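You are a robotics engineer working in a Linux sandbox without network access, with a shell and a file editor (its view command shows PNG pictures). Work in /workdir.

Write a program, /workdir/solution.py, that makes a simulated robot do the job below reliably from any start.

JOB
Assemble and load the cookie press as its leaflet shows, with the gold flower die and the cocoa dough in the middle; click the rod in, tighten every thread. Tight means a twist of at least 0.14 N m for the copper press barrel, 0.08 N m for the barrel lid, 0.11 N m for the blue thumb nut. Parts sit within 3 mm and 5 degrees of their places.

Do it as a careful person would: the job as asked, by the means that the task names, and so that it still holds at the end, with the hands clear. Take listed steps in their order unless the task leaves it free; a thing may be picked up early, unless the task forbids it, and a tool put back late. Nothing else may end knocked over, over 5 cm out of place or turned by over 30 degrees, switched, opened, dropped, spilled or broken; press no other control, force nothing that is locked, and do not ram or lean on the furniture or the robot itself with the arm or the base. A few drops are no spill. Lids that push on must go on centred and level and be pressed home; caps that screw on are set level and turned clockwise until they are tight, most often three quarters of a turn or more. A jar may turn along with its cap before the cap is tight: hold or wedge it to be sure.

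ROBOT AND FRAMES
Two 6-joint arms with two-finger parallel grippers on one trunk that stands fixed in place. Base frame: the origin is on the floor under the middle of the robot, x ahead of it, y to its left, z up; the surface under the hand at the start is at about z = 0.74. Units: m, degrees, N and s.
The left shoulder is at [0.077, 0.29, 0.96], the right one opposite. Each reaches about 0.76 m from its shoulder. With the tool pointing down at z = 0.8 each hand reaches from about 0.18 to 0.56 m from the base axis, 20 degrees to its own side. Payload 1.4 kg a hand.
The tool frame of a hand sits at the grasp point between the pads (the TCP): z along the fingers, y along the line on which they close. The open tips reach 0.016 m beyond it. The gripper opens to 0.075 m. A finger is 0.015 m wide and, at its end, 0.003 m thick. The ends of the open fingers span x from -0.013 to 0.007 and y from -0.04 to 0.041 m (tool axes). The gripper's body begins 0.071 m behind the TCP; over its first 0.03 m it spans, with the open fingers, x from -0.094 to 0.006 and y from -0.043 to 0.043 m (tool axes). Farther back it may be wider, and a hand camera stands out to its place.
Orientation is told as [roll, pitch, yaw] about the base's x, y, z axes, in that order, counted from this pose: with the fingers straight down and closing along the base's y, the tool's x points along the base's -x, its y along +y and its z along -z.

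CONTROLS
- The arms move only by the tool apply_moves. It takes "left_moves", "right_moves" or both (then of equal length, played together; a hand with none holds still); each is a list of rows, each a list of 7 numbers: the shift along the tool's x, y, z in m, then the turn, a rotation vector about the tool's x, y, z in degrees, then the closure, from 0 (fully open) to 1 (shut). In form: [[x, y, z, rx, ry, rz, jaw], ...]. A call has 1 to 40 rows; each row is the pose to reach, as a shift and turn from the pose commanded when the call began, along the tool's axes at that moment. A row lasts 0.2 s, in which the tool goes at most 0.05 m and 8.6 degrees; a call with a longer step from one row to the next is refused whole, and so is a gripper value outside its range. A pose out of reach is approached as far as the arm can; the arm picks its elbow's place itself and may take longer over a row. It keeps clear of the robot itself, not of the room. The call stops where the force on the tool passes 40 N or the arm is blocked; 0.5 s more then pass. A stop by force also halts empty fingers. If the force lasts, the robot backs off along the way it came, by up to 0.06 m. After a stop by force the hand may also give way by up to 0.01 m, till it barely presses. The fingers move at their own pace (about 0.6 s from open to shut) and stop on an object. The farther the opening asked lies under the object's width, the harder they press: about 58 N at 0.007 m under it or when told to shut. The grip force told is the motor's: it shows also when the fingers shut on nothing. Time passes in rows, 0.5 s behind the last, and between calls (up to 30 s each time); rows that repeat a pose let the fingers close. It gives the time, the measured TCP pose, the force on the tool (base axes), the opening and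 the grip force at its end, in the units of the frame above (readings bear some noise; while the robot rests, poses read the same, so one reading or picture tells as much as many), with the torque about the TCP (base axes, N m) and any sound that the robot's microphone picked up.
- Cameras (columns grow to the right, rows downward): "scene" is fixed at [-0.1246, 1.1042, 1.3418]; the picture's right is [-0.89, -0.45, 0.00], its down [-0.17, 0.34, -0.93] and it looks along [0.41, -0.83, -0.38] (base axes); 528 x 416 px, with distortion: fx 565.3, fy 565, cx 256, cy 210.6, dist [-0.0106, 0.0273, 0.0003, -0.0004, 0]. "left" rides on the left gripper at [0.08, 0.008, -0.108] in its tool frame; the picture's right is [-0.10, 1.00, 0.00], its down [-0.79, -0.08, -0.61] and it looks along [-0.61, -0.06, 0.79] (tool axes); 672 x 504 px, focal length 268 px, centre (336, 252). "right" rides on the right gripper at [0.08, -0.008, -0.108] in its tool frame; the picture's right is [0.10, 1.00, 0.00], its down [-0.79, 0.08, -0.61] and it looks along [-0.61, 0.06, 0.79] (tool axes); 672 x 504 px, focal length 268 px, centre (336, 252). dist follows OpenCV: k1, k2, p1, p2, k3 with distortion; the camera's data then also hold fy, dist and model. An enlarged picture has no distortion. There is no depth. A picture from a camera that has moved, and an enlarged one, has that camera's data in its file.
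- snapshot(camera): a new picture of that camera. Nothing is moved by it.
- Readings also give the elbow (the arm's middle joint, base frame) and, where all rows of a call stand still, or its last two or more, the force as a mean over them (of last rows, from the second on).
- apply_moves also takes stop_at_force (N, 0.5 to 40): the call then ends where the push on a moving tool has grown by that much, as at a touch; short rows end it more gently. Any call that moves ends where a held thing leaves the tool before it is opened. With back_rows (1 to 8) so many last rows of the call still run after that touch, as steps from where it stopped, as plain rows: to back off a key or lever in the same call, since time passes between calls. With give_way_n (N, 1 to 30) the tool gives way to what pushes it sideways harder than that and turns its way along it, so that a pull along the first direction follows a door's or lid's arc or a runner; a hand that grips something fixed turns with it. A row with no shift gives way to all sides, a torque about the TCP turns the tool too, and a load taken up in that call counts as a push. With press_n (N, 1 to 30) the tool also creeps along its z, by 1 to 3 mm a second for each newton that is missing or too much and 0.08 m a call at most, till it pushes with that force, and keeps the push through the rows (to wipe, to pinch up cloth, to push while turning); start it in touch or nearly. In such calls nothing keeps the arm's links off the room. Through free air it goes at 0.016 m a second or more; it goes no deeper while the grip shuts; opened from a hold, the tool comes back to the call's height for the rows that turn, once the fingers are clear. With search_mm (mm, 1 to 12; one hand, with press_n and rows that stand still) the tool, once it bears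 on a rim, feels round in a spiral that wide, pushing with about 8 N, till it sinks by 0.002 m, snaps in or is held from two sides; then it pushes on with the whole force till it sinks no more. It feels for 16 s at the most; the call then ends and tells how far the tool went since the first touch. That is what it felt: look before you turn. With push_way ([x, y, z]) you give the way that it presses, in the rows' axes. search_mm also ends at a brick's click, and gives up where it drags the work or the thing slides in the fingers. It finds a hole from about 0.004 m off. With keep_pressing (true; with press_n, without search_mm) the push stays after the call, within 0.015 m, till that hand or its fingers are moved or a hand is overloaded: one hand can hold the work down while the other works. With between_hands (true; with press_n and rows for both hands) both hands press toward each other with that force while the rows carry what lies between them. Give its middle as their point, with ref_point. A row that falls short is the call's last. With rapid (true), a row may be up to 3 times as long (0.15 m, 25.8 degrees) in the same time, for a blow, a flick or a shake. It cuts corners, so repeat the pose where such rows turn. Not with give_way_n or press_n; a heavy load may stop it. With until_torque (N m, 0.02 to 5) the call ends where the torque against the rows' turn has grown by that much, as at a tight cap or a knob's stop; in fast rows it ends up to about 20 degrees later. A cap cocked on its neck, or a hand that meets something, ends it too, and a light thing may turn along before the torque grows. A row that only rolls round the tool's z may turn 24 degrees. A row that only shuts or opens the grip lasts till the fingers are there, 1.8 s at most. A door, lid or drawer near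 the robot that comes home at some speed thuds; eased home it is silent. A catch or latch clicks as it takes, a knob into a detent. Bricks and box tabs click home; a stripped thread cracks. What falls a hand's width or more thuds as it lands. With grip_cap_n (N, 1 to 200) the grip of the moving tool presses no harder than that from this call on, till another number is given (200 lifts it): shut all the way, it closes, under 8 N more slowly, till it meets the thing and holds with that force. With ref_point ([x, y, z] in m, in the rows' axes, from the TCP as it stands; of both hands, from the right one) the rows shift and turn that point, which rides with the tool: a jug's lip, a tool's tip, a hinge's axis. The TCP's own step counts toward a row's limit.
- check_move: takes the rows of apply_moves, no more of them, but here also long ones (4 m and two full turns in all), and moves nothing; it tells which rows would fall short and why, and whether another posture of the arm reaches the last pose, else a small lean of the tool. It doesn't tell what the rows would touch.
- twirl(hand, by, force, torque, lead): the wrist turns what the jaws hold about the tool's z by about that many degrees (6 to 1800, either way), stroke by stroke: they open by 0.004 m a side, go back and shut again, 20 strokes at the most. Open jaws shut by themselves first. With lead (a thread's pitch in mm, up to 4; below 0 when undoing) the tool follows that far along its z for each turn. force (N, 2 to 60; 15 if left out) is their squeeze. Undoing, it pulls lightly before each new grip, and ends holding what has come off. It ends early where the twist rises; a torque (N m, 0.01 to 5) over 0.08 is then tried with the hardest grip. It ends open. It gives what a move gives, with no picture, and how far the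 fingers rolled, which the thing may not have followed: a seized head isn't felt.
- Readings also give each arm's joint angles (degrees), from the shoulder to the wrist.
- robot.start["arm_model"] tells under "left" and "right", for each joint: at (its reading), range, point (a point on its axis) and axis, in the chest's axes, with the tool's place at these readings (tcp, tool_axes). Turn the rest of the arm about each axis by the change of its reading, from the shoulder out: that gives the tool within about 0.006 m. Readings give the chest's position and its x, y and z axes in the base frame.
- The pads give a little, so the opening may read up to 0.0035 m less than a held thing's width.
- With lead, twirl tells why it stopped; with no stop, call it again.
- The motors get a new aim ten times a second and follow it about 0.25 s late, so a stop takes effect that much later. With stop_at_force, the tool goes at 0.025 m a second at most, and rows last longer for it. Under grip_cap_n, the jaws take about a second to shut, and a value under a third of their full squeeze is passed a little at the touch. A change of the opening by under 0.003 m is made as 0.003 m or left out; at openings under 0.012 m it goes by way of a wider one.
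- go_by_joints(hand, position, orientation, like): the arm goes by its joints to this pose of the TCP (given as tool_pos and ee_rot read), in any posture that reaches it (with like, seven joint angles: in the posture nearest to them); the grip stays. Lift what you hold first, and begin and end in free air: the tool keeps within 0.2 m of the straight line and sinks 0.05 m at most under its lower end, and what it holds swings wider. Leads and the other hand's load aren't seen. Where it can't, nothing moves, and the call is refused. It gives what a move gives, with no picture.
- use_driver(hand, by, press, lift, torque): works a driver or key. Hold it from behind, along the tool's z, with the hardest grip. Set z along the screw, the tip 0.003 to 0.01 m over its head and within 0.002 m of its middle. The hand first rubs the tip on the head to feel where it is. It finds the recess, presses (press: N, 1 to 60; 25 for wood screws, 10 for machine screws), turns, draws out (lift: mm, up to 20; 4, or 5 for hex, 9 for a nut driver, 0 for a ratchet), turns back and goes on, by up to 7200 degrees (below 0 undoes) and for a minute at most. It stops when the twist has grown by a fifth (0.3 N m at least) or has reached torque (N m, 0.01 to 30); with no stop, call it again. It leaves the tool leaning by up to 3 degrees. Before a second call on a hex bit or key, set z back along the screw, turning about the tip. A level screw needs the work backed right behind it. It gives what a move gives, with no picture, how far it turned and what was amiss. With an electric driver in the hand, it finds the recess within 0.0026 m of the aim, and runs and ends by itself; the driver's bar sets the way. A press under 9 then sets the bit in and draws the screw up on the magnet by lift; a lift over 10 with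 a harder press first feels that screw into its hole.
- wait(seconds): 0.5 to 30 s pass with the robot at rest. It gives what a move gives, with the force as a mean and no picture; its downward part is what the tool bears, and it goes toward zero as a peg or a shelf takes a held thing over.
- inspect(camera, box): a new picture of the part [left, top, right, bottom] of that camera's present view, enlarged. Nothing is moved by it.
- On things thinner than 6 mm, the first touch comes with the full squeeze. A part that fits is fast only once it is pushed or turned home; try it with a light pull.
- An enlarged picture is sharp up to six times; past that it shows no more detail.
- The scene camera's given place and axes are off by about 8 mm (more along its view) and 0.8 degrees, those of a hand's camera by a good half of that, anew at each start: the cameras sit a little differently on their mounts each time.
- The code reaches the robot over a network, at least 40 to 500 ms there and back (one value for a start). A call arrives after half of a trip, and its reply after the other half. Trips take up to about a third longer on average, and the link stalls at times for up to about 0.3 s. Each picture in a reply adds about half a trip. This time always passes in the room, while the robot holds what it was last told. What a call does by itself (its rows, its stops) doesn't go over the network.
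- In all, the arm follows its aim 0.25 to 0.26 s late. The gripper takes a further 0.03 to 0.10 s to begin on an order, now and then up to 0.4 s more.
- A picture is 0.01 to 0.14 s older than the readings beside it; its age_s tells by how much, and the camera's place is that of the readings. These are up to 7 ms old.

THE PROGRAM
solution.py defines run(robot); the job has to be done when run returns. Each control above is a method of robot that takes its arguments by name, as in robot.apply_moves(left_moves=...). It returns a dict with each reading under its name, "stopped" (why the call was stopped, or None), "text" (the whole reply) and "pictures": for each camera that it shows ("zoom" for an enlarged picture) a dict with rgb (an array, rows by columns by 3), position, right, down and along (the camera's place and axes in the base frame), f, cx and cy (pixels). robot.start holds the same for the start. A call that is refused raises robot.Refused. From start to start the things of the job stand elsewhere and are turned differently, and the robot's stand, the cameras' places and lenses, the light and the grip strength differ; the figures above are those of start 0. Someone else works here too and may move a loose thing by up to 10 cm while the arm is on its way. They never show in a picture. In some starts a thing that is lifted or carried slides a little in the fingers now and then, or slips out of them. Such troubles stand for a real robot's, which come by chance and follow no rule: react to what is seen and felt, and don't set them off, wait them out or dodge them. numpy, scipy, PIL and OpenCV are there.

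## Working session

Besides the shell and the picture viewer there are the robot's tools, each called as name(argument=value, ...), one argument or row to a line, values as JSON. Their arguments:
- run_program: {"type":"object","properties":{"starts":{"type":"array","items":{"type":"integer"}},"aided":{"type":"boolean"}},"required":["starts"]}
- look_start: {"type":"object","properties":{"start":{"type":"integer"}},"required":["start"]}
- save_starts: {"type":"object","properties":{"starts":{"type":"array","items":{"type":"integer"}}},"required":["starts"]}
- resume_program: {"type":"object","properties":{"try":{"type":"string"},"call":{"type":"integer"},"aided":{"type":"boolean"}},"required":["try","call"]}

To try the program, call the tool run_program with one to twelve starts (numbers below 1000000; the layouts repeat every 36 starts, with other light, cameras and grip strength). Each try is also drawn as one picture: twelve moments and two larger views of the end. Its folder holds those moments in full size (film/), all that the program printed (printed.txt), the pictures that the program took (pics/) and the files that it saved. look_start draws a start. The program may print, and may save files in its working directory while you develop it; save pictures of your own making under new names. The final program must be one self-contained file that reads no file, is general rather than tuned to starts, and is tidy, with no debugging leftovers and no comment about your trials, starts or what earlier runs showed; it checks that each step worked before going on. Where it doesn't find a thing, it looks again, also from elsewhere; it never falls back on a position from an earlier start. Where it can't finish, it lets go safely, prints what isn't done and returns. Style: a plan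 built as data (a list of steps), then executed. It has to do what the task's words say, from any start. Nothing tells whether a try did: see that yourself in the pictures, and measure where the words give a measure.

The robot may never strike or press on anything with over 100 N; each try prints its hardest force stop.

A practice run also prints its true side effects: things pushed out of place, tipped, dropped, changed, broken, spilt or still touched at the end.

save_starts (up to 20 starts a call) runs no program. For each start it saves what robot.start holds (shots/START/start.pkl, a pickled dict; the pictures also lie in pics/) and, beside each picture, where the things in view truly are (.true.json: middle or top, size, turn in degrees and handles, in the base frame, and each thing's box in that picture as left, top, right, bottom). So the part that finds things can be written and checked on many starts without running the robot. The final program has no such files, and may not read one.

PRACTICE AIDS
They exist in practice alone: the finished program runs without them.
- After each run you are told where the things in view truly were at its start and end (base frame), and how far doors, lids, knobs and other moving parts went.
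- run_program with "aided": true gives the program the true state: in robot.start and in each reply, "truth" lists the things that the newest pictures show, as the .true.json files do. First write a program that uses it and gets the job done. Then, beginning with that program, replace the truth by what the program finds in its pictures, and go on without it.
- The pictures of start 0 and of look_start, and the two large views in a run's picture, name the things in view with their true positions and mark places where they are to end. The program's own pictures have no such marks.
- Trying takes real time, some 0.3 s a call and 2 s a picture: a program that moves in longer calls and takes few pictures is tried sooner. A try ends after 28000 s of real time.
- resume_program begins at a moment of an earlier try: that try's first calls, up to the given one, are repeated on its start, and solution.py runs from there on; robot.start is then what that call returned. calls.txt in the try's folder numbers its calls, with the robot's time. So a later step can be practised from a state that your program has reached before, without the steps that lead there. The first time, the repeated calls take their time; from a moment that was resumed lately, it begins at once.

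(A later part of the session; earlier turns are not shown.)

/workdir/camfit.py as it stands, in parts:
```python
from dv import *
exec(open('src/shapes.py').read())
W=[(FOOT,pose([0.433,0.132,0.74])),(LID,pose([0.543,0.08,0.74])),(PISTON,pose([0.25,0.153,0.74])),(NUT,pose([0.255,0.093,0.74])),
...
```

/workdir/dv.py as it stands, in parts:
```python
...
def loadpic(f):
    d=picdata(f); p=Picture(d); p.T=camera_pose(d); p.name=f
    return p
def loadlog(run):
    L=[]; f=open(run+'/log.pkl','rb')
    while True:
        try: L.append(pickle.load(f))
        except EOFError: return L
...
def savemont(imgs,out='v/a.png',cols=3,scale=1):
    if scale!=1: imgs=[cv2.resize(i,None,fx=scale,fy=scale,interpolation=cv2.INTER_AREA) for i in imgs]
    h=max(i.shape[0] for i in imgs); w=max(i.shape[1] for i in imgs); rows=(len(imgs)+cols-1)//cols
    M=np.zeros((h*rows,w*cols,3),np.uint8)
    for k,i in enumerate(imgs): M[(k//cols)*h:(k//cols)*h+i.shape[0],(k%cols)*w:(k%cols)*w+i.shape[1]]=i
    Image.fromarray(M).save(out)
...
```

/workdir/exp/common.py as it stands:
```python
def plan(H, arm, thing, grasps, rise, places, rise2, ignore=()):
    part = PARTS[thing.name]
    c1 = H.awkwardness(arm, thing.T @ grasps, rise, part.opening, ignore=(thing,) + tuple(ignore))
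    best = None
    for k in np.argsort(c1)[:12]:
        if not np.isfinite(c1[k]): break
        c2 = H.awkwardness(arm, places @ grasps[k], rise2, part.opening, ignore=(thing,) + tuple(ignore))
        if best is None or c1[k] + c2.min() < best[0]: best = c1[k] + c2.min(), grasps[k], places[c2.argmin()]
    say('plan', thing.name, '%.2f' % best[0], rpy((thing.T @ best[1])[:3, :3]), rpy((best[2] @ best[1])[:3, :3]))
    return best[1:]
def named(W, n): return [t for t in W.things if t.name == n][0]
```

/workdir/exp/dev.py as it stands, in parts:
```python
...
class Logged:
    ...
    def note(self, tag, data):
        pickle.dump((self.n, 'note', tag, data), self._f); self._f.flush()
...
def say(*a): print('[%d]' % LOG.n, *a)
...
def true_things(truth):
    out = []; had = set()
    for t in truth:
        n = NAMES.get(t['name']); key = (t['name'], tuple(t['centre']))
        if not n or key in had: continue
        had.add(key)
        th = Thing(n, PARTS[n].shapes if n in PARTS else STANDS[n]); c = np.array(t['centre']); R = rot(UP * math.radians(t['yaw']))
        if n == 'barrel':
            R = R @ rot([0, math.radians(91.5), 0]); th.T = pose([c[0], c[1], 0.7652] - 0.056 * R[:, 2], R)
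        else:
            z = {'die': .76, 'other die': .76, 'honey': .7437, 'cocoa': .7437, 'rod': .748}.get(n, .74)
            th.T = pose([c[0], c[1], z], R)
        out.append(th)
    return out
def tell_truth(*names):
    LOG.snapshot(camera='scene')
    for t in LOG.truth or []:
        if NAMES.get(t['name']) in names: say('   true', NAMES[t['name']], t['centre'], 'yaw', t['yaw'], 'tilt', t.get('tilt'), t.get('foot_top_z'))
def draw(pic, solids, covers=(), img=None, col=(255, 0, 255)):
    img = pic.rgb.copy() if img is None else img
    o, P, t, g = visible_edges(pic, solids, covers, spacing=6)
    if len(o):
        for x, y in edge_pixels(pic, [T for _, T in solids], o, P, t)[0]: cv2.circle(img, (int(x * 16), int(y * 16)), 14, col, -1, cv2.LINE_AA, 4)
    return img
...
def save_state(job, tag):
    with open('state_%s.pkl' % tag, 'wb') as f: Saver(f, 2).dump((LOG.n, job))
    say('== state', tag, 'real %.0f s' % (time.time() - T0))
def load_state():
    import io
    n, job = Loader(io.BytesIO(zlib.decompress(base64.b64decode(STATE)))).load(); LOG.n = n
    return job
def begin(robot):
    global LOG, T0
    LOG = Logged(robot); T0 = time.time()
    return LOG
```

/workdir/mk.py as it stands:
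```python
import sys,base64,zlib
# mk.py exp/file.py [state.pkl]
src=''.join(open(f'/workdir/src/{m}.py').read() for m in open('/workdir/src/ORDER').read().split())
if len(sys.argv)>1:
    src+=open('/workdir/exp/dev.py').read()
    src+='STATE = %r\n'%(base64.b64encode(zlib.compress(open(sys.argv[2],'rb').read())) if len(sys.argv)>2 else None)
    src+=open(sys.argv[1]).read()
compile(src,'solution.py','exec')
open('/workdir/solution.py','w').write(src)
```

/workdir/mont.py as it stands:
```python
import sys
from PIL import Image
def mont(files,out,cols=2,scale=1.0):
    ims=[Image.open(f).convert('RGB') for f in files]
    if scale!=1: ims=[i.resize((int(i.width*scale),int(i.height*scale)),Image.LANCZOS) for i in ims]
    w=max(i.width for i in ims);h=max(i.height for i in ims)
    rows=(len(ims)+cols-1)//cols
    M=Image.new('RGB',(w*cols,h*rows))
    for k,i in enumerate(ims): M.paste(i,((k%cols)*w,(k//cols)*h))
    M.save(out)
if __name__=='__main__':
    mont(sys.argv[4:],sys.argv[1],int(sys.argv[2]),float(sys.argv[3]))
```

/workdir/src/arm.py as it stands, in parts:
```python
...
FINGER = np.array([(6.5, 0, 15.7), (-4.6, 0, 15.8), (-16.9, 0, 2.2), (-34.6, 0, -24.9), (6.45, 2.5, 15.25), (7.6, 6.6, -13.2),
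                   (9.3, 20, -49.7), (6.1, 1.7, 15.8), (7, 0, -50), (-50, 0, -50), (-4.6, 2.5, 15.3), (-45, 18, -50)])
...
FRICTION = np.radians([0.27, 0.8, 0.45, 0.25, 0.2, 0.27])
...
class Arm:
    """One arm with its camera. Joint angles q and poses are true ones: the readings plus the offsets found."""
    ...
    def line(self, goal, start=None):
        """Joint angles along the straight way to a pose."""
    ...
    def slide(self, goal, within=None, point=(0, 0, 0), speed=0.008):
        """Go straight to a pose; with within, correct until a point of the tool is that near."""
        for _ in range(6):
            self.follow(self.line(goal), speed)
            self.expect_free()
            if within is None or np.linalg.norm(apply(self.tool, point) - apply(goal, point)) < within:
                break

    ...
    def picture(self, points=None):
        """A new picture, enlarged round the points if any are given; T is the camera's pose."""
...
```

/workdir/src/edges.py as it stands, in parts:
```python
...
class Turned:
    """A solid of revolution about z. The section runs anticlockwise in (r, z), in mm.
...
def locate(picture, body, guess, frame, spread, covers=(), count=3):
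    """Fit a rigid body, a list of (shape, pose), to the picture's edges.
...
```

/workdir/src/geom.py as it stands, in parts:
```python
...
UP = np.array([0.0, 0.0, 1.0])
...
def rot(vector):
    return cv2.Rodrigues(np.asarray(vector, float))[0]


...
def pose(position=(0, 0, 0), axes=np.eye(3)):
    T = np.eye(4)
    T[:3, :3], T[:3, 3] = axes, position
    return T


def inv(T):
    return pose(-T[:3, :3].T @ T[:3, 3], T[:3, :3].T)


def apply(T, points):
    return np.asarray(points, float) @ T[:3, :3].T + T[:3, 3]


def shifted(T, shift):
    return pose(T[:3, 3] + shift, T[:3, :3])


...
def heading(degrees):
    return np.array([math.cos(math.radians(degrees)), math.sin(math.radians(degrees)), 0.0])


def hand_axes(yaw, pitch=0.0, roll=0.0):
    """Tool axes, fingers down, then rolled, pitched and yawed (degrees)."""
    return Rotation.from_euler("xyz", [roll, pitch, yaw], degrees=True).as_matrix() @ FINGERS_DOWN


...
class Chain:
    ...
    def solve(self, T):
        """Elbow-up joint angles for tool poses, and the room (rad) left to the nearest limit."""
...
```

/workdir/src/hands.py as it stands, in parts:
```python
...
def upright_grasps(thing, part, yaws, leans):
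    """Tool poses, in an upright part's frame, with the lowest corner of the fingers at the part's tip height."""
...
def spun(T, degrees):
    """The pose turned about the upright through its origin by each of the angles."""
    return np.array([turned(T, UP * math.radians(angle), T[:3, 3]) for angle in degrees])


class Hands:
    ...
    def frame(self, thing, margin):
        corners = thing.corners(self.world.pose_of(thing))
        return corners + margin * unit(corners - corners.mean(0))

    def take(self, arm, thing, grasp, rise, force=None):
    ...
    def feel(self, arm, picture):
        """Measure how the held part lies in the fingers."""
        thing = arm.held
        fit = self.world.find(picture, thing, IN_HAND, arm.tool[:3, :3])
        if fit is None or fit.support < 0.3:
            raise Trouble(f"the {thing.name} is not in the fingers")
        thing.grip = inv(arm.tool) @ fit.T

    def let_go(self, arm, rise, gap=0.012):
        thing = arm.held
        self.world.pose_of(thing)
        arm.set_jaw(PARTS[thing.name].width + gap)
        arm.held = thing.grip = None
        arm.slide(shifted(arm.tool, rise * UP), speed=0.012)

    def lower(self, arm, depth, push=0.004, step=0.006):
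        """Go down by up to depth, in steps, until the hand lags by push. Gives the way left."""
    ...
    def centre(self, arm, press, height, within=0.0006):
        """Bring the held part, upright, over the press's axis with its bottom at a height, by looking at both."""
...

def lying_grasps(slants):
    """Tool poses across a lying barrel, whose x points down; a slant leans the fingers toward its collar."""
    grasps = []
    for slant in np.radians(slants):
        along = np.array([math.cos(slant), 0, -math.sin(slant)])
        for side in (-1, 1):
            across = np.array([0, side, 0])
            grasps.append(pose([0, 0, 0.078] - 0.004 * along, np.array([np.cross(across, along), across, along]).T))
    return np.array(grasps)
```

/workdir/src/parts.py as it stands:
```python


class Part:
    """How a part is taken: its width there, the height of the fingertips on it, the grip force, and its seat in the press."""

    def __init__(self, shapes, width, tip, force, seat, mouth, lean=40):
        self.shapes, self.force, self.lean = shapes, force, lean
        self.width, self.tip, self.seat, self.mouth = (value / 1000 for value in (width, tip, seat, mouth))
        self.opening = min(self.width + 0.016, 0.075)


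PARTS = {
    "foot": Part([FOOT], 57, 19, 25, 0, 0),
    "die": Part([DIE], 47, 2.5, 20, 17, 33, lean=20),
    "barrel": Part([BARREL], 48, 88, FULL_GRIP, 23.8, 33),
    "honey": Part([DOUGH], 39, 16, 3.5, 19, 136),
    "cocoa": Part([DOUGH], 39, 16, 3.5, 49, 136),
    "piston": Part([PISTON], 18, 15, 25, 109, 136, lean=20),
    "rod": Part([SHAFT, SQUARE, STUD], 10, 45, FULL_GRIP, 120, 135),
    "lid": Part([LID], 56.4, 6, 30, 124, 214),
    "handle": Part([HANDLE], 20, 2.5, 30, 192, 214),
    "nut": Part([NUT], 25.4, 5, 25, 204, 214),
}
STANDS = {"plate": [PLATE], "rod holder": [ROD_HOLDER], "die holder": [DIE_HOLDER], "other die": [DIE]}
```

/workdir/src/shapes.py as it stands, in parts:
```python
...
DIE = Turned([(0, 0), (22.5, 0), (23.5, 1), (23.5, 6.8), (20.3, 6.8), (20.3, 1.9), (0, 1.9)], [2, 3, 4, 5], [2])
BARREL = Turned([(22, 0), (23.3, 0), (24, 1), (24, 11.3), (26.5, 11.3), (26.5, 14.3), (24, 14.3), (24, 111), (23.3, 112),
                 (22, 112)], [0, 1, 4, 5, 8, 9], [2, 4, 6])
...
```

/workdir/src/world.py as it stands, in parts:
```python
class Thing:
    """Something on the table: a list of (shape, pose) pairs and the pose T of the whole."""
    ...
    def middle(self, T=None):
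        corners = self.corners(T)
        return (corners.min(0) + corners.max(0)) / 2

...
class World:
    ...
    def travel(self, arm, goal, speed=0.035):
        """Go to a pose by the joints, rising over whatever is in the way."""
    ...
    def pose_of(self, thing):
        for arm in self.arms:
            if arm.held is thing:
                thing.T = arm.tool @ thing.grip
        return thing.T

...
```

View /workdir/v/a.png

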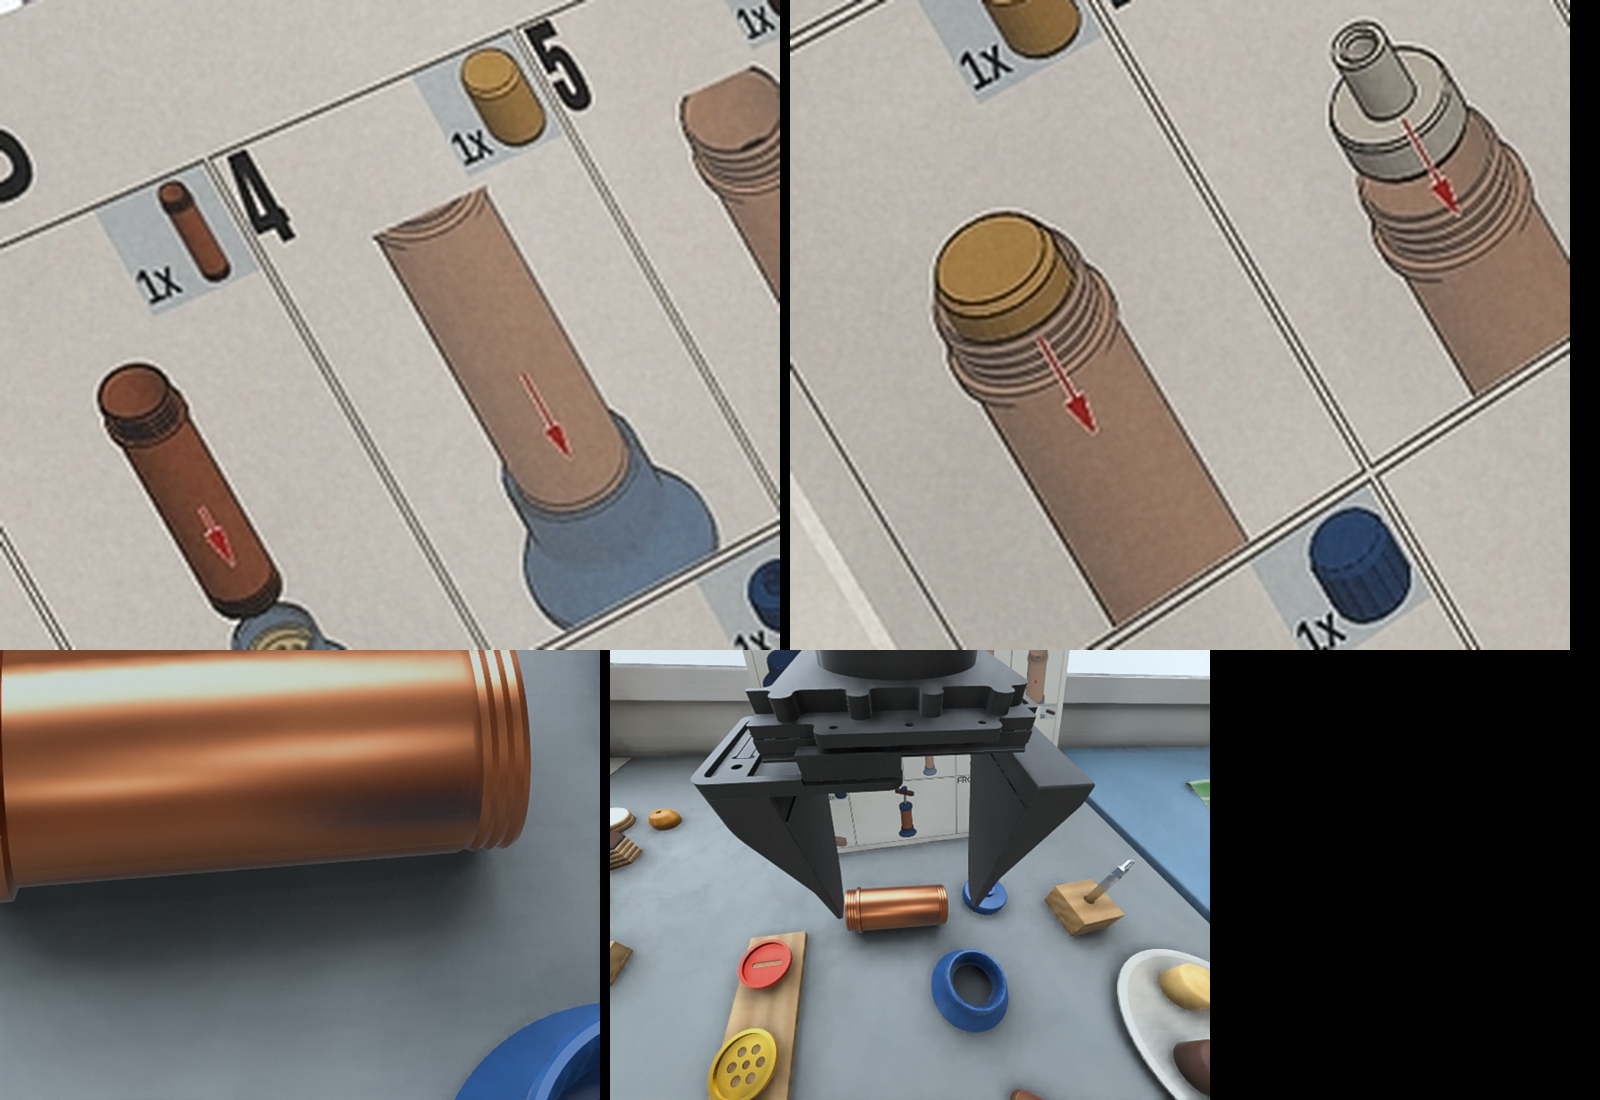

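```bash
cd /workdir && python3 - <<'E'
s=open('src/shapes.py').read()
a=s.index('BARREL ='); b=s.index('DOUGH =')
s=s[:a]+'''BARREL = Turned([(22, 0), (23.3, 0), (24, 1), (24, 97.7), (26.5, 97.7), (26.5, 100.7), (24, 100.7), (24, 111), (23.3, 112),
                 (22, 112)], [0, 1, 4, 5, 8, 9], [2, 4, 6])
'''+s[b:]
open('src/shapes.py','w').write(s)
s=open('src/parts.py').read().replace('Part([BARREL], 48, 88,','Part([BARREL], 48, 102.5,'); open('src/parts.py','w').write(s)
s=open('exp/dev.py').read().replace('R = R @ rot([0, math.radians(91.5), 0]); th.T','R = R @ rot(UP * math.pi) @ rot([0, math.radians(88.5), 0]); th.T'); open('exp/dev.py','w').write(s)
s=open('src/hands.py').read()
a=s.index('def lying_grasps')
s=s[:a]+'''def lying_grasps(slants):
    """Tool poses across a lying barrel, whose x points down; a slant leans the fingers toward its plain end."""
    pad = spatial.ConvexHull(FINGER[:, [0, 2]] / 1000).equations
    collar = np.array([(x, 0, 0.099) for x in np.linspace(-0.011, 0.011, 5)])
    grasps = []
    for slant in np.radians(slants):
        along = np.array([math.cos(slant), 0, -math.sin(slant)])
        for across in np.array([(0, -1, 0), (0, 1, 0)]):
            for height in (0.072, 0.064, 0.056, 0.048):
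                grasp = pose([0, 0, height] - 0.006 * along, np.array([np.cross(across, along), across, along]).T)
                beside = (apply(inv(grasp), collar)[:, [0, 2]] @ pad[:, :2].T + pad[:, 2]).max(1).min()
                if beside > 0.004 and apply(inv(grasp), BARREL.corners)[:, 2].min() > -0.06:
                    grasps.append(grasp)
                    break
    return np.array(grasps)
'''
open('src/hands.py','w').write(s)
E
cat exp/common.py - > exp/m2.py <<'E'
def run(robot):
    robot = begin(robot); H = load_state(); W = H.world; arm = W.left
    foot = named(W, 'foot'); b = named(W, 'barrel'); Y = range(0, 360, 10)
    b.T = pose([0.525, 0.194, 0.7652], rot(UP * math.radians(90)) @ rot([0, math.radians(88.5), 0])) @ pose([0, 0, -0.056])
    spot = pose([0.46, 0.12, 0.74])
    G, D = plan(H, arm, b, lying_grasps(range(10, 71, 5)), 0.05, spun(spot, Y), 0.03); say(G[:3, 3])
    arm.jaw = 0.1; W.travel(arm, shifted(b.T @ G, 0.05 * UP)); H.spot(arm, b, np.array([.005, .005, .001, .02, .02, .04]))
    H.take(arm, b, G, 0.05); say('width', arm.width, arm.squeeze)
    arm.slide(shifted(arm.tool, 0.06 * UP)); H.feel(arm, arm.picture(H.frame(b, 0.005)))
    W.travel(arm, shifted(D, 0.03 * UP) @ inv(b.grip)); H.feel(arm, arm.picture(H.frame(b, 0.005)))
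    arm.slide(shifted(D, 0.004 * UP) @ inv(b.grip), within=0.001)
    say('left', H.lower(arm, 0.007) * 1000, arm.force)
    H.let_go(arm, 0.07, 0.02); tell_truth('barrel'); b.T = pose([*b.T[:2, 3], 0.74]); H.spot(arm, b)
    save_state(H, 'stood')
    for yaw, h in ((-20, 0.10), (-80, 0.135), (40, 0.15)):
        W.travel(arm, pose(b.T[:3, 3] + h * UP - 0.06 * heading(yaw), hand_axes(yaw, -15))); H.spot(arm, b)
    G, D = plan(H, arm, b, upright_grasps(b, PARTS['barrel'], Y, (0,)), 0.025, spun(shifted(foot.T, 0.036 * UP), Y), 0.015, ignore=(foot,))
    H.take(arm, b, G, 0.025); say('width', arm.width, arm.squeeze)
    arm.slide(shifted(arm.tool, 0.045 * UP))
    W.travel(arm, shifted(D, 0.012 * UP) @ inv(b.grip))
    H.centre(arm, foot, 0.038); tell_truth('foot', 'barrel')
    save_state(H, 'over')
    say('left', H.lower(arm, 0.018) * 1000, arm.force, W.pose_of(b)[:3, 3] * 1000); tell_truth('foot', 'barrel')
    save_state(H, 'in')
E
python3 mk.py exp/m2.py runs/012_start0/state_die.pkl
```

```text
(no output)
```

resume_program(
  try="012_start0",
  call=93,
  aided=true,
)

```text
start 0: the program crashed; ended at 199 s after 13 calls; force stops 0; side effects: cp barrel is still touched; picture: runs/013_start0/film.png
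truly, at the start (base frame, m): cookie press foot middle [0.433, 0.132, 0.756], turned 97.0 degrees; flower die middle [0.393, 0.33, 0.763], turned -88.0 degrees; honey dough round middle [0.402, -0.089, 0.759], turned -92.0 degrees; cocoa dough round middle [0.342, -0.051, 0.759], turned -92.0 degrees; honey dough round middle [0.34, -0.122, 0.759], turned -92.0 degrees; press piston middle [0.25, 0.153, 0.753], turned 9.0 degrees; press handle middle [0.322, 0.085, 0.746], turned 58.0 degrees; copper press barrel middle [0.524, 0.199, 0.765], turned -90.0 degrees; piston rod middle [0.506, -0.034, 0.795], turned -83.0 degrees; barrel lid middle [0.543, 0.08, 0.751], turned -148.0 degrees; blue thumb nut middle [0.255, 0.093, 0.748], turned -69.0 degrees; dough plate middle [0.362, -0.088, 0.746], turned -92.0 degrees; star die middle [0.313, 0.327, 0.763], turned -88.0 degrees; rod holder middle [0.506, -0.034, 0.756], turned -83.0 degrees; die holder middle [0.393, 0.33, 0.75], turned -88.0 degrees; ribbon die middle [0.473, 0.334, 0.763], turned -88.0 degrees
truly, at the end (base frame, m): cookie press foot middle [0.345, 0.196, 0.756], turned 90.0 degrees; flower die middle [0.345, 0.196, 0.76], turned -130.0 degrees; honey dough round middle [0.402, -0.089, 0.759], turned -92.0 degrees; cocoa dough round middle [0.342, -0.051, 0.759], turned -92.0 degrees; honey dough round middle [0.34, -0.122, 0.759], turned -92.0 degrees; press piston middle [0.25, 0.153, 0.753], turned 9.0 degrees; press handle middle [0.322, 0.085, 0.746], turned 58.0 degrees; copper press barrel middle [0.521, 0.202, 0.803], turned -8.0 degrees; piston rod middle [0.506, -0.034, 0.795], turned -83.0 degrees; barrel lid middle [0.543, 0.08, 0.751], turned -148.0 degrees; blue thumb nut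 middle [0.255, 0.093, 0.748], turned -69.0 degrees; ribbon die middle [0.473, 0.334, 0.763], turned -88.0 degrees; die holder middle [0.393, 0.33, 0.75], turned -88.0 degrees; cookie press leaflet middle [0.75, 0.137, 0.873], turned -85.0 degrees; star die middle [0.313, 0.327, 0.763], turned -88.0 degrees; rod holder middle [0.506, -0.034, 0.756], turned -83.0 degrees
[93] plan barrel 14.11 [  0.  -38.5 -90. ] [-0. 50. 80.]
[93] [-0.    0.    0.08]
[95]   find barrel sup 0.75 seen 367 shift [ 3.71 -0.85 -0.84] turn [-0.24  0.   -0.87]
[97]   find barrel sup 0.75 seen 365 shift [-0.33  0.07 -0.08] turn [-0.03  0.   -0.03]
[104] width 0.047 57.5
[106]   find barrel sup 0.14 seen 328 shift [-0.78  1.73  3.25] turn [-0.26  0.05 -0.12]
Traceback (most recent call last):
  File "solution.py", line 1067, in run
    arm.slide(shifted(arm.tool, 0.06 * UP)); H.feel(arm, arm.picture(H.frame(b, 0.005)))
                                             ~~~~~~^^^^^^^^^^^^^^^^^^^^^^^^^^^^^^^^^^^^^
  File "solution.py", line 910, in feel
    raise Trouble(f"the {thing.name} is not in the fingers")
<run_path>.Trouble: the barrel is not in the fingers
```

```bash
cd /workdir && python3 mont.py v/a.png 3 0.8 runs/013_start0/fit_{095,097,106}.jpg; ls runs/013_start0/film
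```

```text
00_144s.png
01_152s.png
02_152s.png
03_162s.png
04_162s.png
05_172s.png
06_172s.png
07_184s.png
08_184s.png
09_193s.png
10_193s.png
11_199s.png
```

View /workdir/v/a.png

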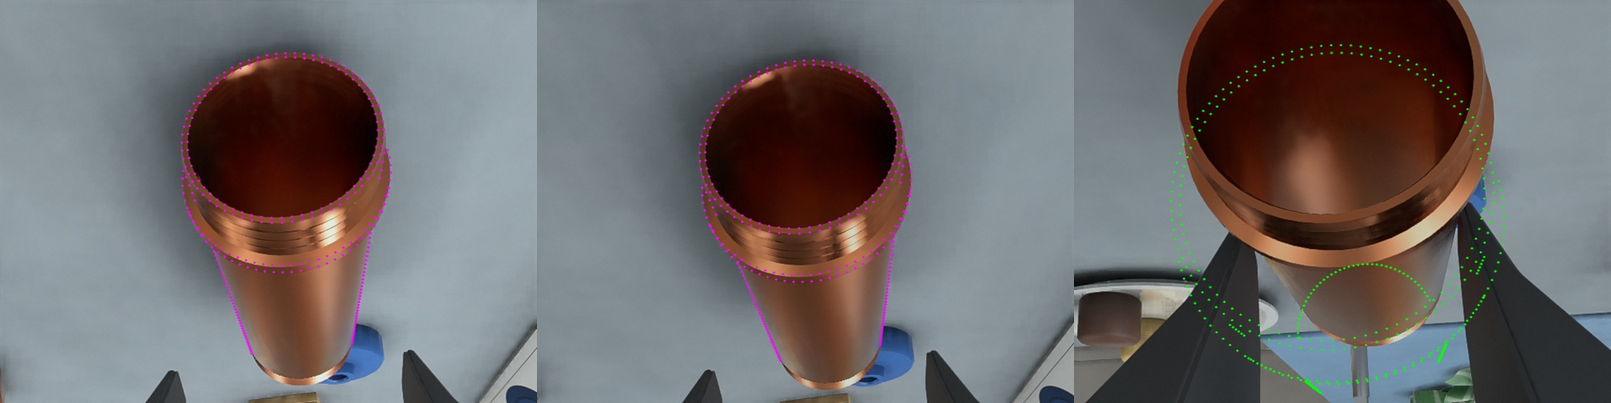

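```bash
cd /workdir && cat > t9.py <<'E'
from dv import *
L=loadlog('runs/013_start0')
for l in L:
    if l[1]=='apply_moves': r=l[3]; print(l[0],len(l[2]['left_moves']),r['left_tool_pos'],r['left_ee_rot'],r['left_ft_force'],r['left_torque'],r['left_width'],r['left_grasp_force'],r['stopped'],r['text'].split('\n')[-1][:80])
n=[l[3] for l in L if l[1]=='note'][-1]
p=loadpic(sorted(glob.glob('runs/013_start0/pics/*zoom.png'))[-1]); C=inv(n['C']); b=Thing('b',[BARREL],n['guess'])
f=locate(p,b.body,C@b.T,C@pose(b.middle(),n['tool'][:3,:3]),[.008,.002,.008,.03,.15,.03],count=8)
T=n['C']@f.T; print(f.support); print(inv(n['tool'])@n['guess']*1000,'\n',inv(n['tool'])@T*1000,T[:3,2]); print(L[-2][3].get('truth'))
savemont([draw(p,[(BARREL,f.T)]),np.array(Image.open('runs/013_start0/film/11_199s.png').convert('RGB'))],cols=2)
E
python3 t9.py
```

```text
94 23 [0.5187, 0.2197, 0.8182] [-2.2, -36.4, -86.8] [-3.2, -0.6, 0.0] [0.0, 0.04, -0.01] 0.0673 0.0 None chest axes: [[1.0, 0.0, 0.0], [0.0, 1.0, 0.0], [0.0, 0.0, 1.0]]
96 2 [0.5207, 0.2193, 0.8159] [-2.3, -36.8, -87.7] [-4.0, 0.1, -0.1] [0.02, -0.02, 0.02] 0.0633 0.1 None chest axes: [[1.0, 0.0, 0.0], [0.0, 1.0, 0.0], [0.0, 0.0, 1.0]]
98 11 [0.5218, 0.2204, 0.7679] [-2.1, -36.8, -87.9] [-0.3, -1.9, 0.8] [0.06, 0.01, 0.03] 0.0633 0.0 None chest axes: [[1.0, 0.0, 0.0], [0.0, 1.0, 0.0], [0.0, 0.0, 1.0]]
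99 2 [0.5214, 0.2197, 0.7659] [-1.8, -36.9, -87.8] [2.9, -0.2, -0.9] [0.04, 0.0, -0.01] 0.0633 0.0 None chest axes: [[1.0, 0.0, 0.0], [0.0, 1.0, 0.0], [0.0, 0.0, 1.0]]
100 2 [0.5195, 0.2196, 0.765] [-2.3, -37.1, -87.5] [-2.2, -1.8, 0.0] [0.01, 0.01, 0.03] 0.0633 0.0 None chest axes: [[1.0, 0.0, 0.0], [0.0, 1.0, 0.0], [0.0, 0.0, 1.0]]
101 2 [0.5195, 0.2202, 0.7653] [-2.4, -37.0, -87.5] [-2.7, -1.2, -0.2] [0.02, -0.02, 0.03] 0.0633 0.2 None chest axes: [[1.0, 0.0, 0.0], [0.0, 1.0, 0.0], [0.0, 0.0, 1.0]]
102 2 [0.521, 0.2185, 0.7673] [-2.3, -37.3, -87.7] [-1.4, 0.1, -0.9] [0.07, -0.05, 0.0] 0.0633 0.0 None chest axes: [[1.0, 0.0, 0.0], [0.0, 1.0, 0.0], [0.0, 0.0, 1.0]]
103 2 [0.5234, 0.2199, 0.7686] [-1.7, -37.1, -87.8] [1.5, -0.8, -0.1] [-0.03, 0.02, 0.0] 0.0633 0.0 None chest axes: [[1.0, 0.0, 0.0], [0.0, 1.0, 0.0], [0.0, 0.0, 1.0]]
104 2 [0.5225, 0.22, 0.7688] [-2.0, -37.1, -87.6] [1.3, -0.4, 0.0] [-0.02, 0.02, -0.02] 0.047 57.5 None chest axes: [[1.0, 0.0, 0.0], [0.0, 1.0, 0.0], [0.0, 0.0, 1.0]]
105 13 [0.5199, 0.2215, 0.8232] [-3.3, -36.6, -86.7] [-0.3, -1.2, -1.6] [-0.02, 0.02, 0.02] 0.0451 57.9 None chest axes: [[1.0, 0.0, 0.0], [0.0, 1.0, 0.0], [0.0, 0.0, 1.0]]
0.8140279546917971
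[[  643.31     1.38   765.6    -54.3 ]
 [   -1.17 -1000.       2.79    -0.18]
 [  765.6     -2.69  -643.31    53.82]
 [    0.       0.       0.    1000.  ]] 
 [[ 641.62   -4.19  767.01  -43.98]
 [  -1.28 -999.99   -4.39    0.3 ]
 [ 767.02    1.84 -641.62   65.41]
 [   0.      0.      0.   1000.  ]] [0.01 1.   0.03]
[{'name': 'cookie press foot', 'centre': [0.345, 0.196, 0.756], 'size': [0.08, 0.08, 0.033], 'yaw': 90.0, 'tilt': 0, 'foot_top_z': [0.74, 0.773]}, {'name': 'flower die', 'centre': [0.345, 0.196, 0.76], 'size': [0.047, 0.047, 0.007], 'yaw': -130.0, 'tilt': 0, 'foot_top_z': [0.757, 0.764]}, {'name': 'honey dough round', 'centre': [0.402, -0.089, 0.759], 'size': [0.039, 0.039, 0.03], 'yaw': -92.0, 'tilt': 0, 'foot_top_z': [0.744, 0.773]}, {'name': 'cocoa dough round', 'centre': [0.342, -0.051, 0.759], 'size': [0.039, 0.039, 0.03], 'yaw': -92.0, 'tilt': 0, 'foot_top_z': [0.744, 0.773]}, {'name': 'honey dough round', 'centre': [0.34, -0.122, 0.759], 'size': [0.039, 0.039, 0.03], 'yaw': -92.0, 'tilt': 0, 'foot_top_z': [0.744, 0.773]}, {'name': 'press piston', 'centre': [0.25, 0.153, 0.753], 'size': [0.041, 0.041, 0.026], 'yaw': 9.0, 'tilt': 0, 'foot_top_z': [0.74, 0.766]}, {'name': 'press handle', 'centre': [0.322, 0.085, 0.746], 'size': [0.088, 0.02, 0.012], 'yaw': 58.0, 'tilt': 0, 'foot_top_z': [0.74, 0.752]}, {'name': 'copper press barrel', 'centre': [0.521, 0.202, 0.803], 'size': [0.053, 0.053, 0.112], 'yaw': -8.0, 'tilt': 88, 'foot_top_z': [0.769, 0.836]}, {'name': 'piston rod', 'centre': [0.506, -0.034, 0.795], 'size': [0.01, 0.01, 0.094], 'yaw': -83.0, 'tilt': 0, 'foot_top_z': [0.748, 0.842]}, {'name': 'barrel lid', 'centre': [0.543, 0.08, 0.751], 'size': [0.057, 0.057, 0.022], 'yaw': -148.0, 'tilt': 0, 'foot_top_z': [0.74, 0.762]}, {'name': 'blue thumb nut',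 'centre': [0.255, 0.093, 0.748], 'size': [0.026, 0.026, 0.017], 'yaw': -69.0, 'tilt': 0, 'foot_top_z': [0.74, 0.757]}, {'name': 'ribbon die', 'centre': [0.473, 0.334, 0.763], 'size': [0.047, 0.047, 0.007], 'yaw': -88.0, 'tilt': 0, 'foot_top_z': [0.76, 0.767]}, {'name': 'die holder', 'centre': [0.393, 0.33, 0.75], 'size': [0.06, 0.236, 0.02], 'yaw': -88.0, 'tilt': 0, 'foot_top_z': [0.74, 0.76]}, {'name': 'cookie press leaflet', 'centre': [0.75, 0.137, 0.873], 'size': [0.42, 0.193, 0.265], 'yaw': -85.0, 'tilt': 0, 'foot_top_z': [0.74, 1.005]}, {'name': 'star die', 'centre': [0.313, 0.327, 0.763], 'size': [0.047, 0.047, 0.007], 'yaw': -88.0, 'tilt': 0, 'foot_top_z': [0.76, 0.767]}, {'name': 'rod holder', 'centre': [0.506, -0.034, 0.756], 'size': [0.056, 0.056, 0.032], 'yaw': -83.0, 'tilt': 0, 'foot_top_z': [0.74, 0.772]}]
```

View /workdir/v/a.png

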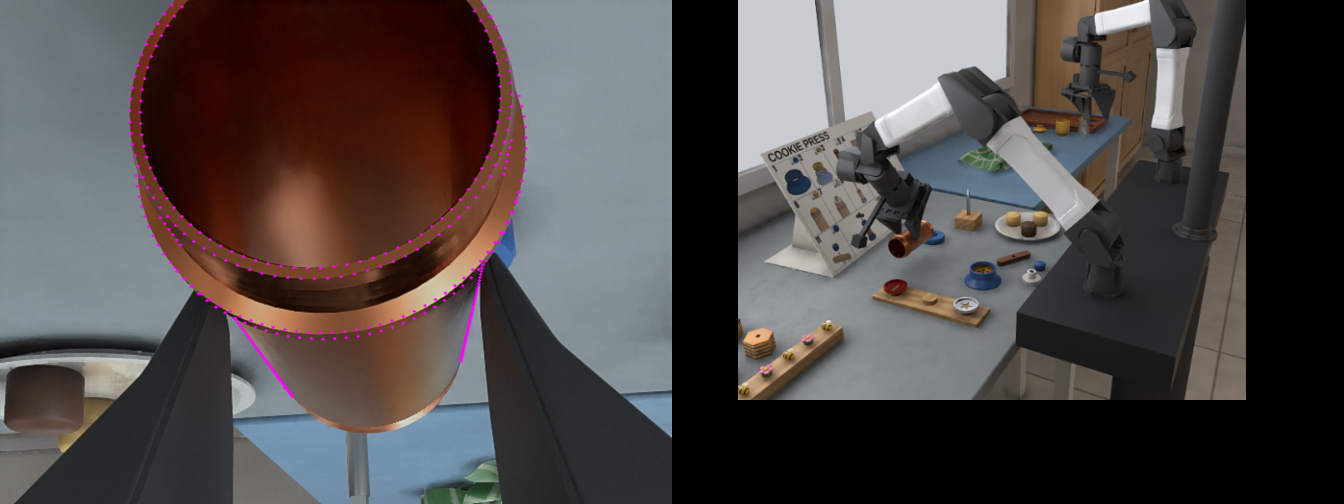

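```bash
cd /workdir && cat >> exp/dev.py <<'E'
_send = Arm.send
def send(self, aims, **options):
    before = self.reading, self.aim, self.adrift
    _send(self, aims, **options)
    LOG.note('send', dict(side=self.side, q0=before[0], aim0=before[1], adrift=before[2], aims=aims, q1=self.reading, options=options, force=self.force, torque=self.torque, held=self.held and self.held.name))
Arm.send = send
E
cat exp/common.py - > exp/m3.py <<'E'
def run(robot):
    robot = begin(robot); H = load_state(); W = H.world; arm = W.left; rng = np.random.default_rng(1)
    for P, yaw, pitch in (([0.5, 0.2, 0.86], -90, -35), ([0.35, 0.19, 0.86], -20, 0), ([0.36, 0.15, 0.96], 20, 0)):
        T = pose(P, hand_axes(yaw, pitch)); W.travel(arm, T)
        for k in range(66):
            goal = shifted(T, rng.normal(0, 0.0015, 3) * (5 if k % 11 == 0 else 1)); q = arm.chain.solve(goal)[0] - arm.offsets
            n = (1, 3, 8)[k % 3]; way = np.sign(q - arm.reading); aim = q + FRICTION * way
            arm.send(np.linspace(arm.aim, aim, n + 1)[1:])
            if k % 8 == 0: arm.send(np.array([aim] * 2))
E
python3 mk.py exp/m3.py runs/012_start0/state_die.pkl
```

```text
(no output)
```

resume_program(
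  try="012_start0",
  call=93,
)

```text
start 0: the program ran to its end; ended at 509 s after 228 calls; force stops 0; side effects: none; picture: runs/014_start0/film.png
truly, at the start (base frame, m): cookie press foot middle [0.433, 0.132, 0.756], turned 97.0 degrees; flower die middle [0.393, 0.33, 0.763], turned -88.0 degrees; honey dough round middle [0.402, -0.089, 0.759], turned -92.0 degrees; cocoa dough round middle [0.342, -0.051, 0.759], turned -92.0 degrees; honey dough round middle [0.34, -0.122, 0.759], turned -92.0 degrees; press piston middle [0.25, 0.153, 0.753], turned 9.0 degrees; press handle middle [0.322, 0.085, 0.746], turned 58.0 degrees; copper press barrel middle [0.524, 0.199, 0.765], turned -90.0 degrees; piston rod middle [0.506, -0.034, 0.795], turned -83.0 degrees; barrel lid middle [0.543, 0.08, 0.751], turned -148.0 degrees; blue thumb nut middle [0.255, 0.093, 0.748], turned -69.0 degrees; dough plate middle [0.362, -0.088, 0.746], turned -92.0 degrees; star die middle [0.313, 0.327, 0.763], turned -88.0 degrees; rod holder middle [0.506, -0.034, 0.756], turned -83.0 degrees; die holder middle [0.393, 0.33, 0.75], turned -88.0 degrees; ribbon die middle [0.473, 0.334, 0.763], turned -88.0 degrees
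truly, at the end (base frame, m): cookie press foot middle [0.345, 0.196, 0.756], turned 90.0 degrees; flower die middle [0.345, 0.196, 0.76], turned -130.0 degrees; honey dough round middle [0.402, -0.089, 0.759], turned -92.0 degrees; cocoa dough round middle [0.342, -0.051, 0.759], turned -92.0 degrees; honey dough round middle [0.34, -0.122, 0.759], turned -92.0 degrees; press piston middle [0.25, 0.153, 0.753], turned 9.0 degrees; press handle middle [0.322, 0.085, 0.746], turned 58.0 degrees; copper press barrel middle [0.524, 0.199, 0.765], turned -90.0 degrees; piston rod middle [0.506, -0.034, 0.795], turned -83.0 degrees; barrel lid middle [0.543, 0.08, 0.751], turned -148.0 degrees; blue thumb nut middle [0.255, 0.093, 0.748], turned -69.0 degrees; star die middle [0.313, 0.327, 0.763], turned -88.0 degrees; die holder middle [0.393, 0.33, 0.75], turned -88.0 degrees; ribbon die middle [0.473, 0.334, 0.763], turned -88.0 degrees; rod holder middle [0.506, -0.034, 0.756], turned -83.0 degrees; dough plate middle [0.362, -0.088, 0.746], turned -92.0 degrees
```

```bash
cd /workdir && cat > t10.py <<'E'
from dv import *
S=[l[3] for l in loadlog('runs/014_start0') if l[1]=='note' and l[2]=='send']
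import PIL.ImageDraw as D
im=Image.new('RGB',(1500,1200),'white'); d=D.Draw(im)
seg=-1; rows=[]
for s in S:
    if len(s['aims'])>9: seg+=1; continue
    rows.append((seg,len(s['aims']),*np.degrees(np.r_[s['aims'][-1]-s['q0'],s['aims'][-1]-s['q1'],s['q1']-s['q0'],s['aims'][-1]-s['aim0']])))
R=np.array(rows); np.save('v/fr.npy',R)
for j in range(6):
    ox,oy=250+500*(j%3),300+600*(j//3); k=150
    d.line([ox-240,oy,ox+240,oy],'gray'); d.line([ox,oy-280,ox,oy+280],'gray'); d.line([ox-240,oy+480,ox+240,oy-480],'#ddd'); d.text((ox-230,oy-280),'j%d x: aim-q0 (150px/deg), y: aim-q1 (300px/deg)'%(j+1),'black')
    for r in R:
        x,y=ox+k*np.clip(r[2+j],-1.6,1.6),oy-300*np.clip(r[8+j],-.95,.95); c={1:'red',3:'green',8:'blue',2:'black'}[int(r[1])]
        (d.ellipse if r[0]!=1 else d.rectangle)([x-3,y-3,x+3,y+3],fill=c if r[0]<2 else None,outline=c)
im.save('v/a.png')
E
python3 t10.py
```

```text
(no output)
```

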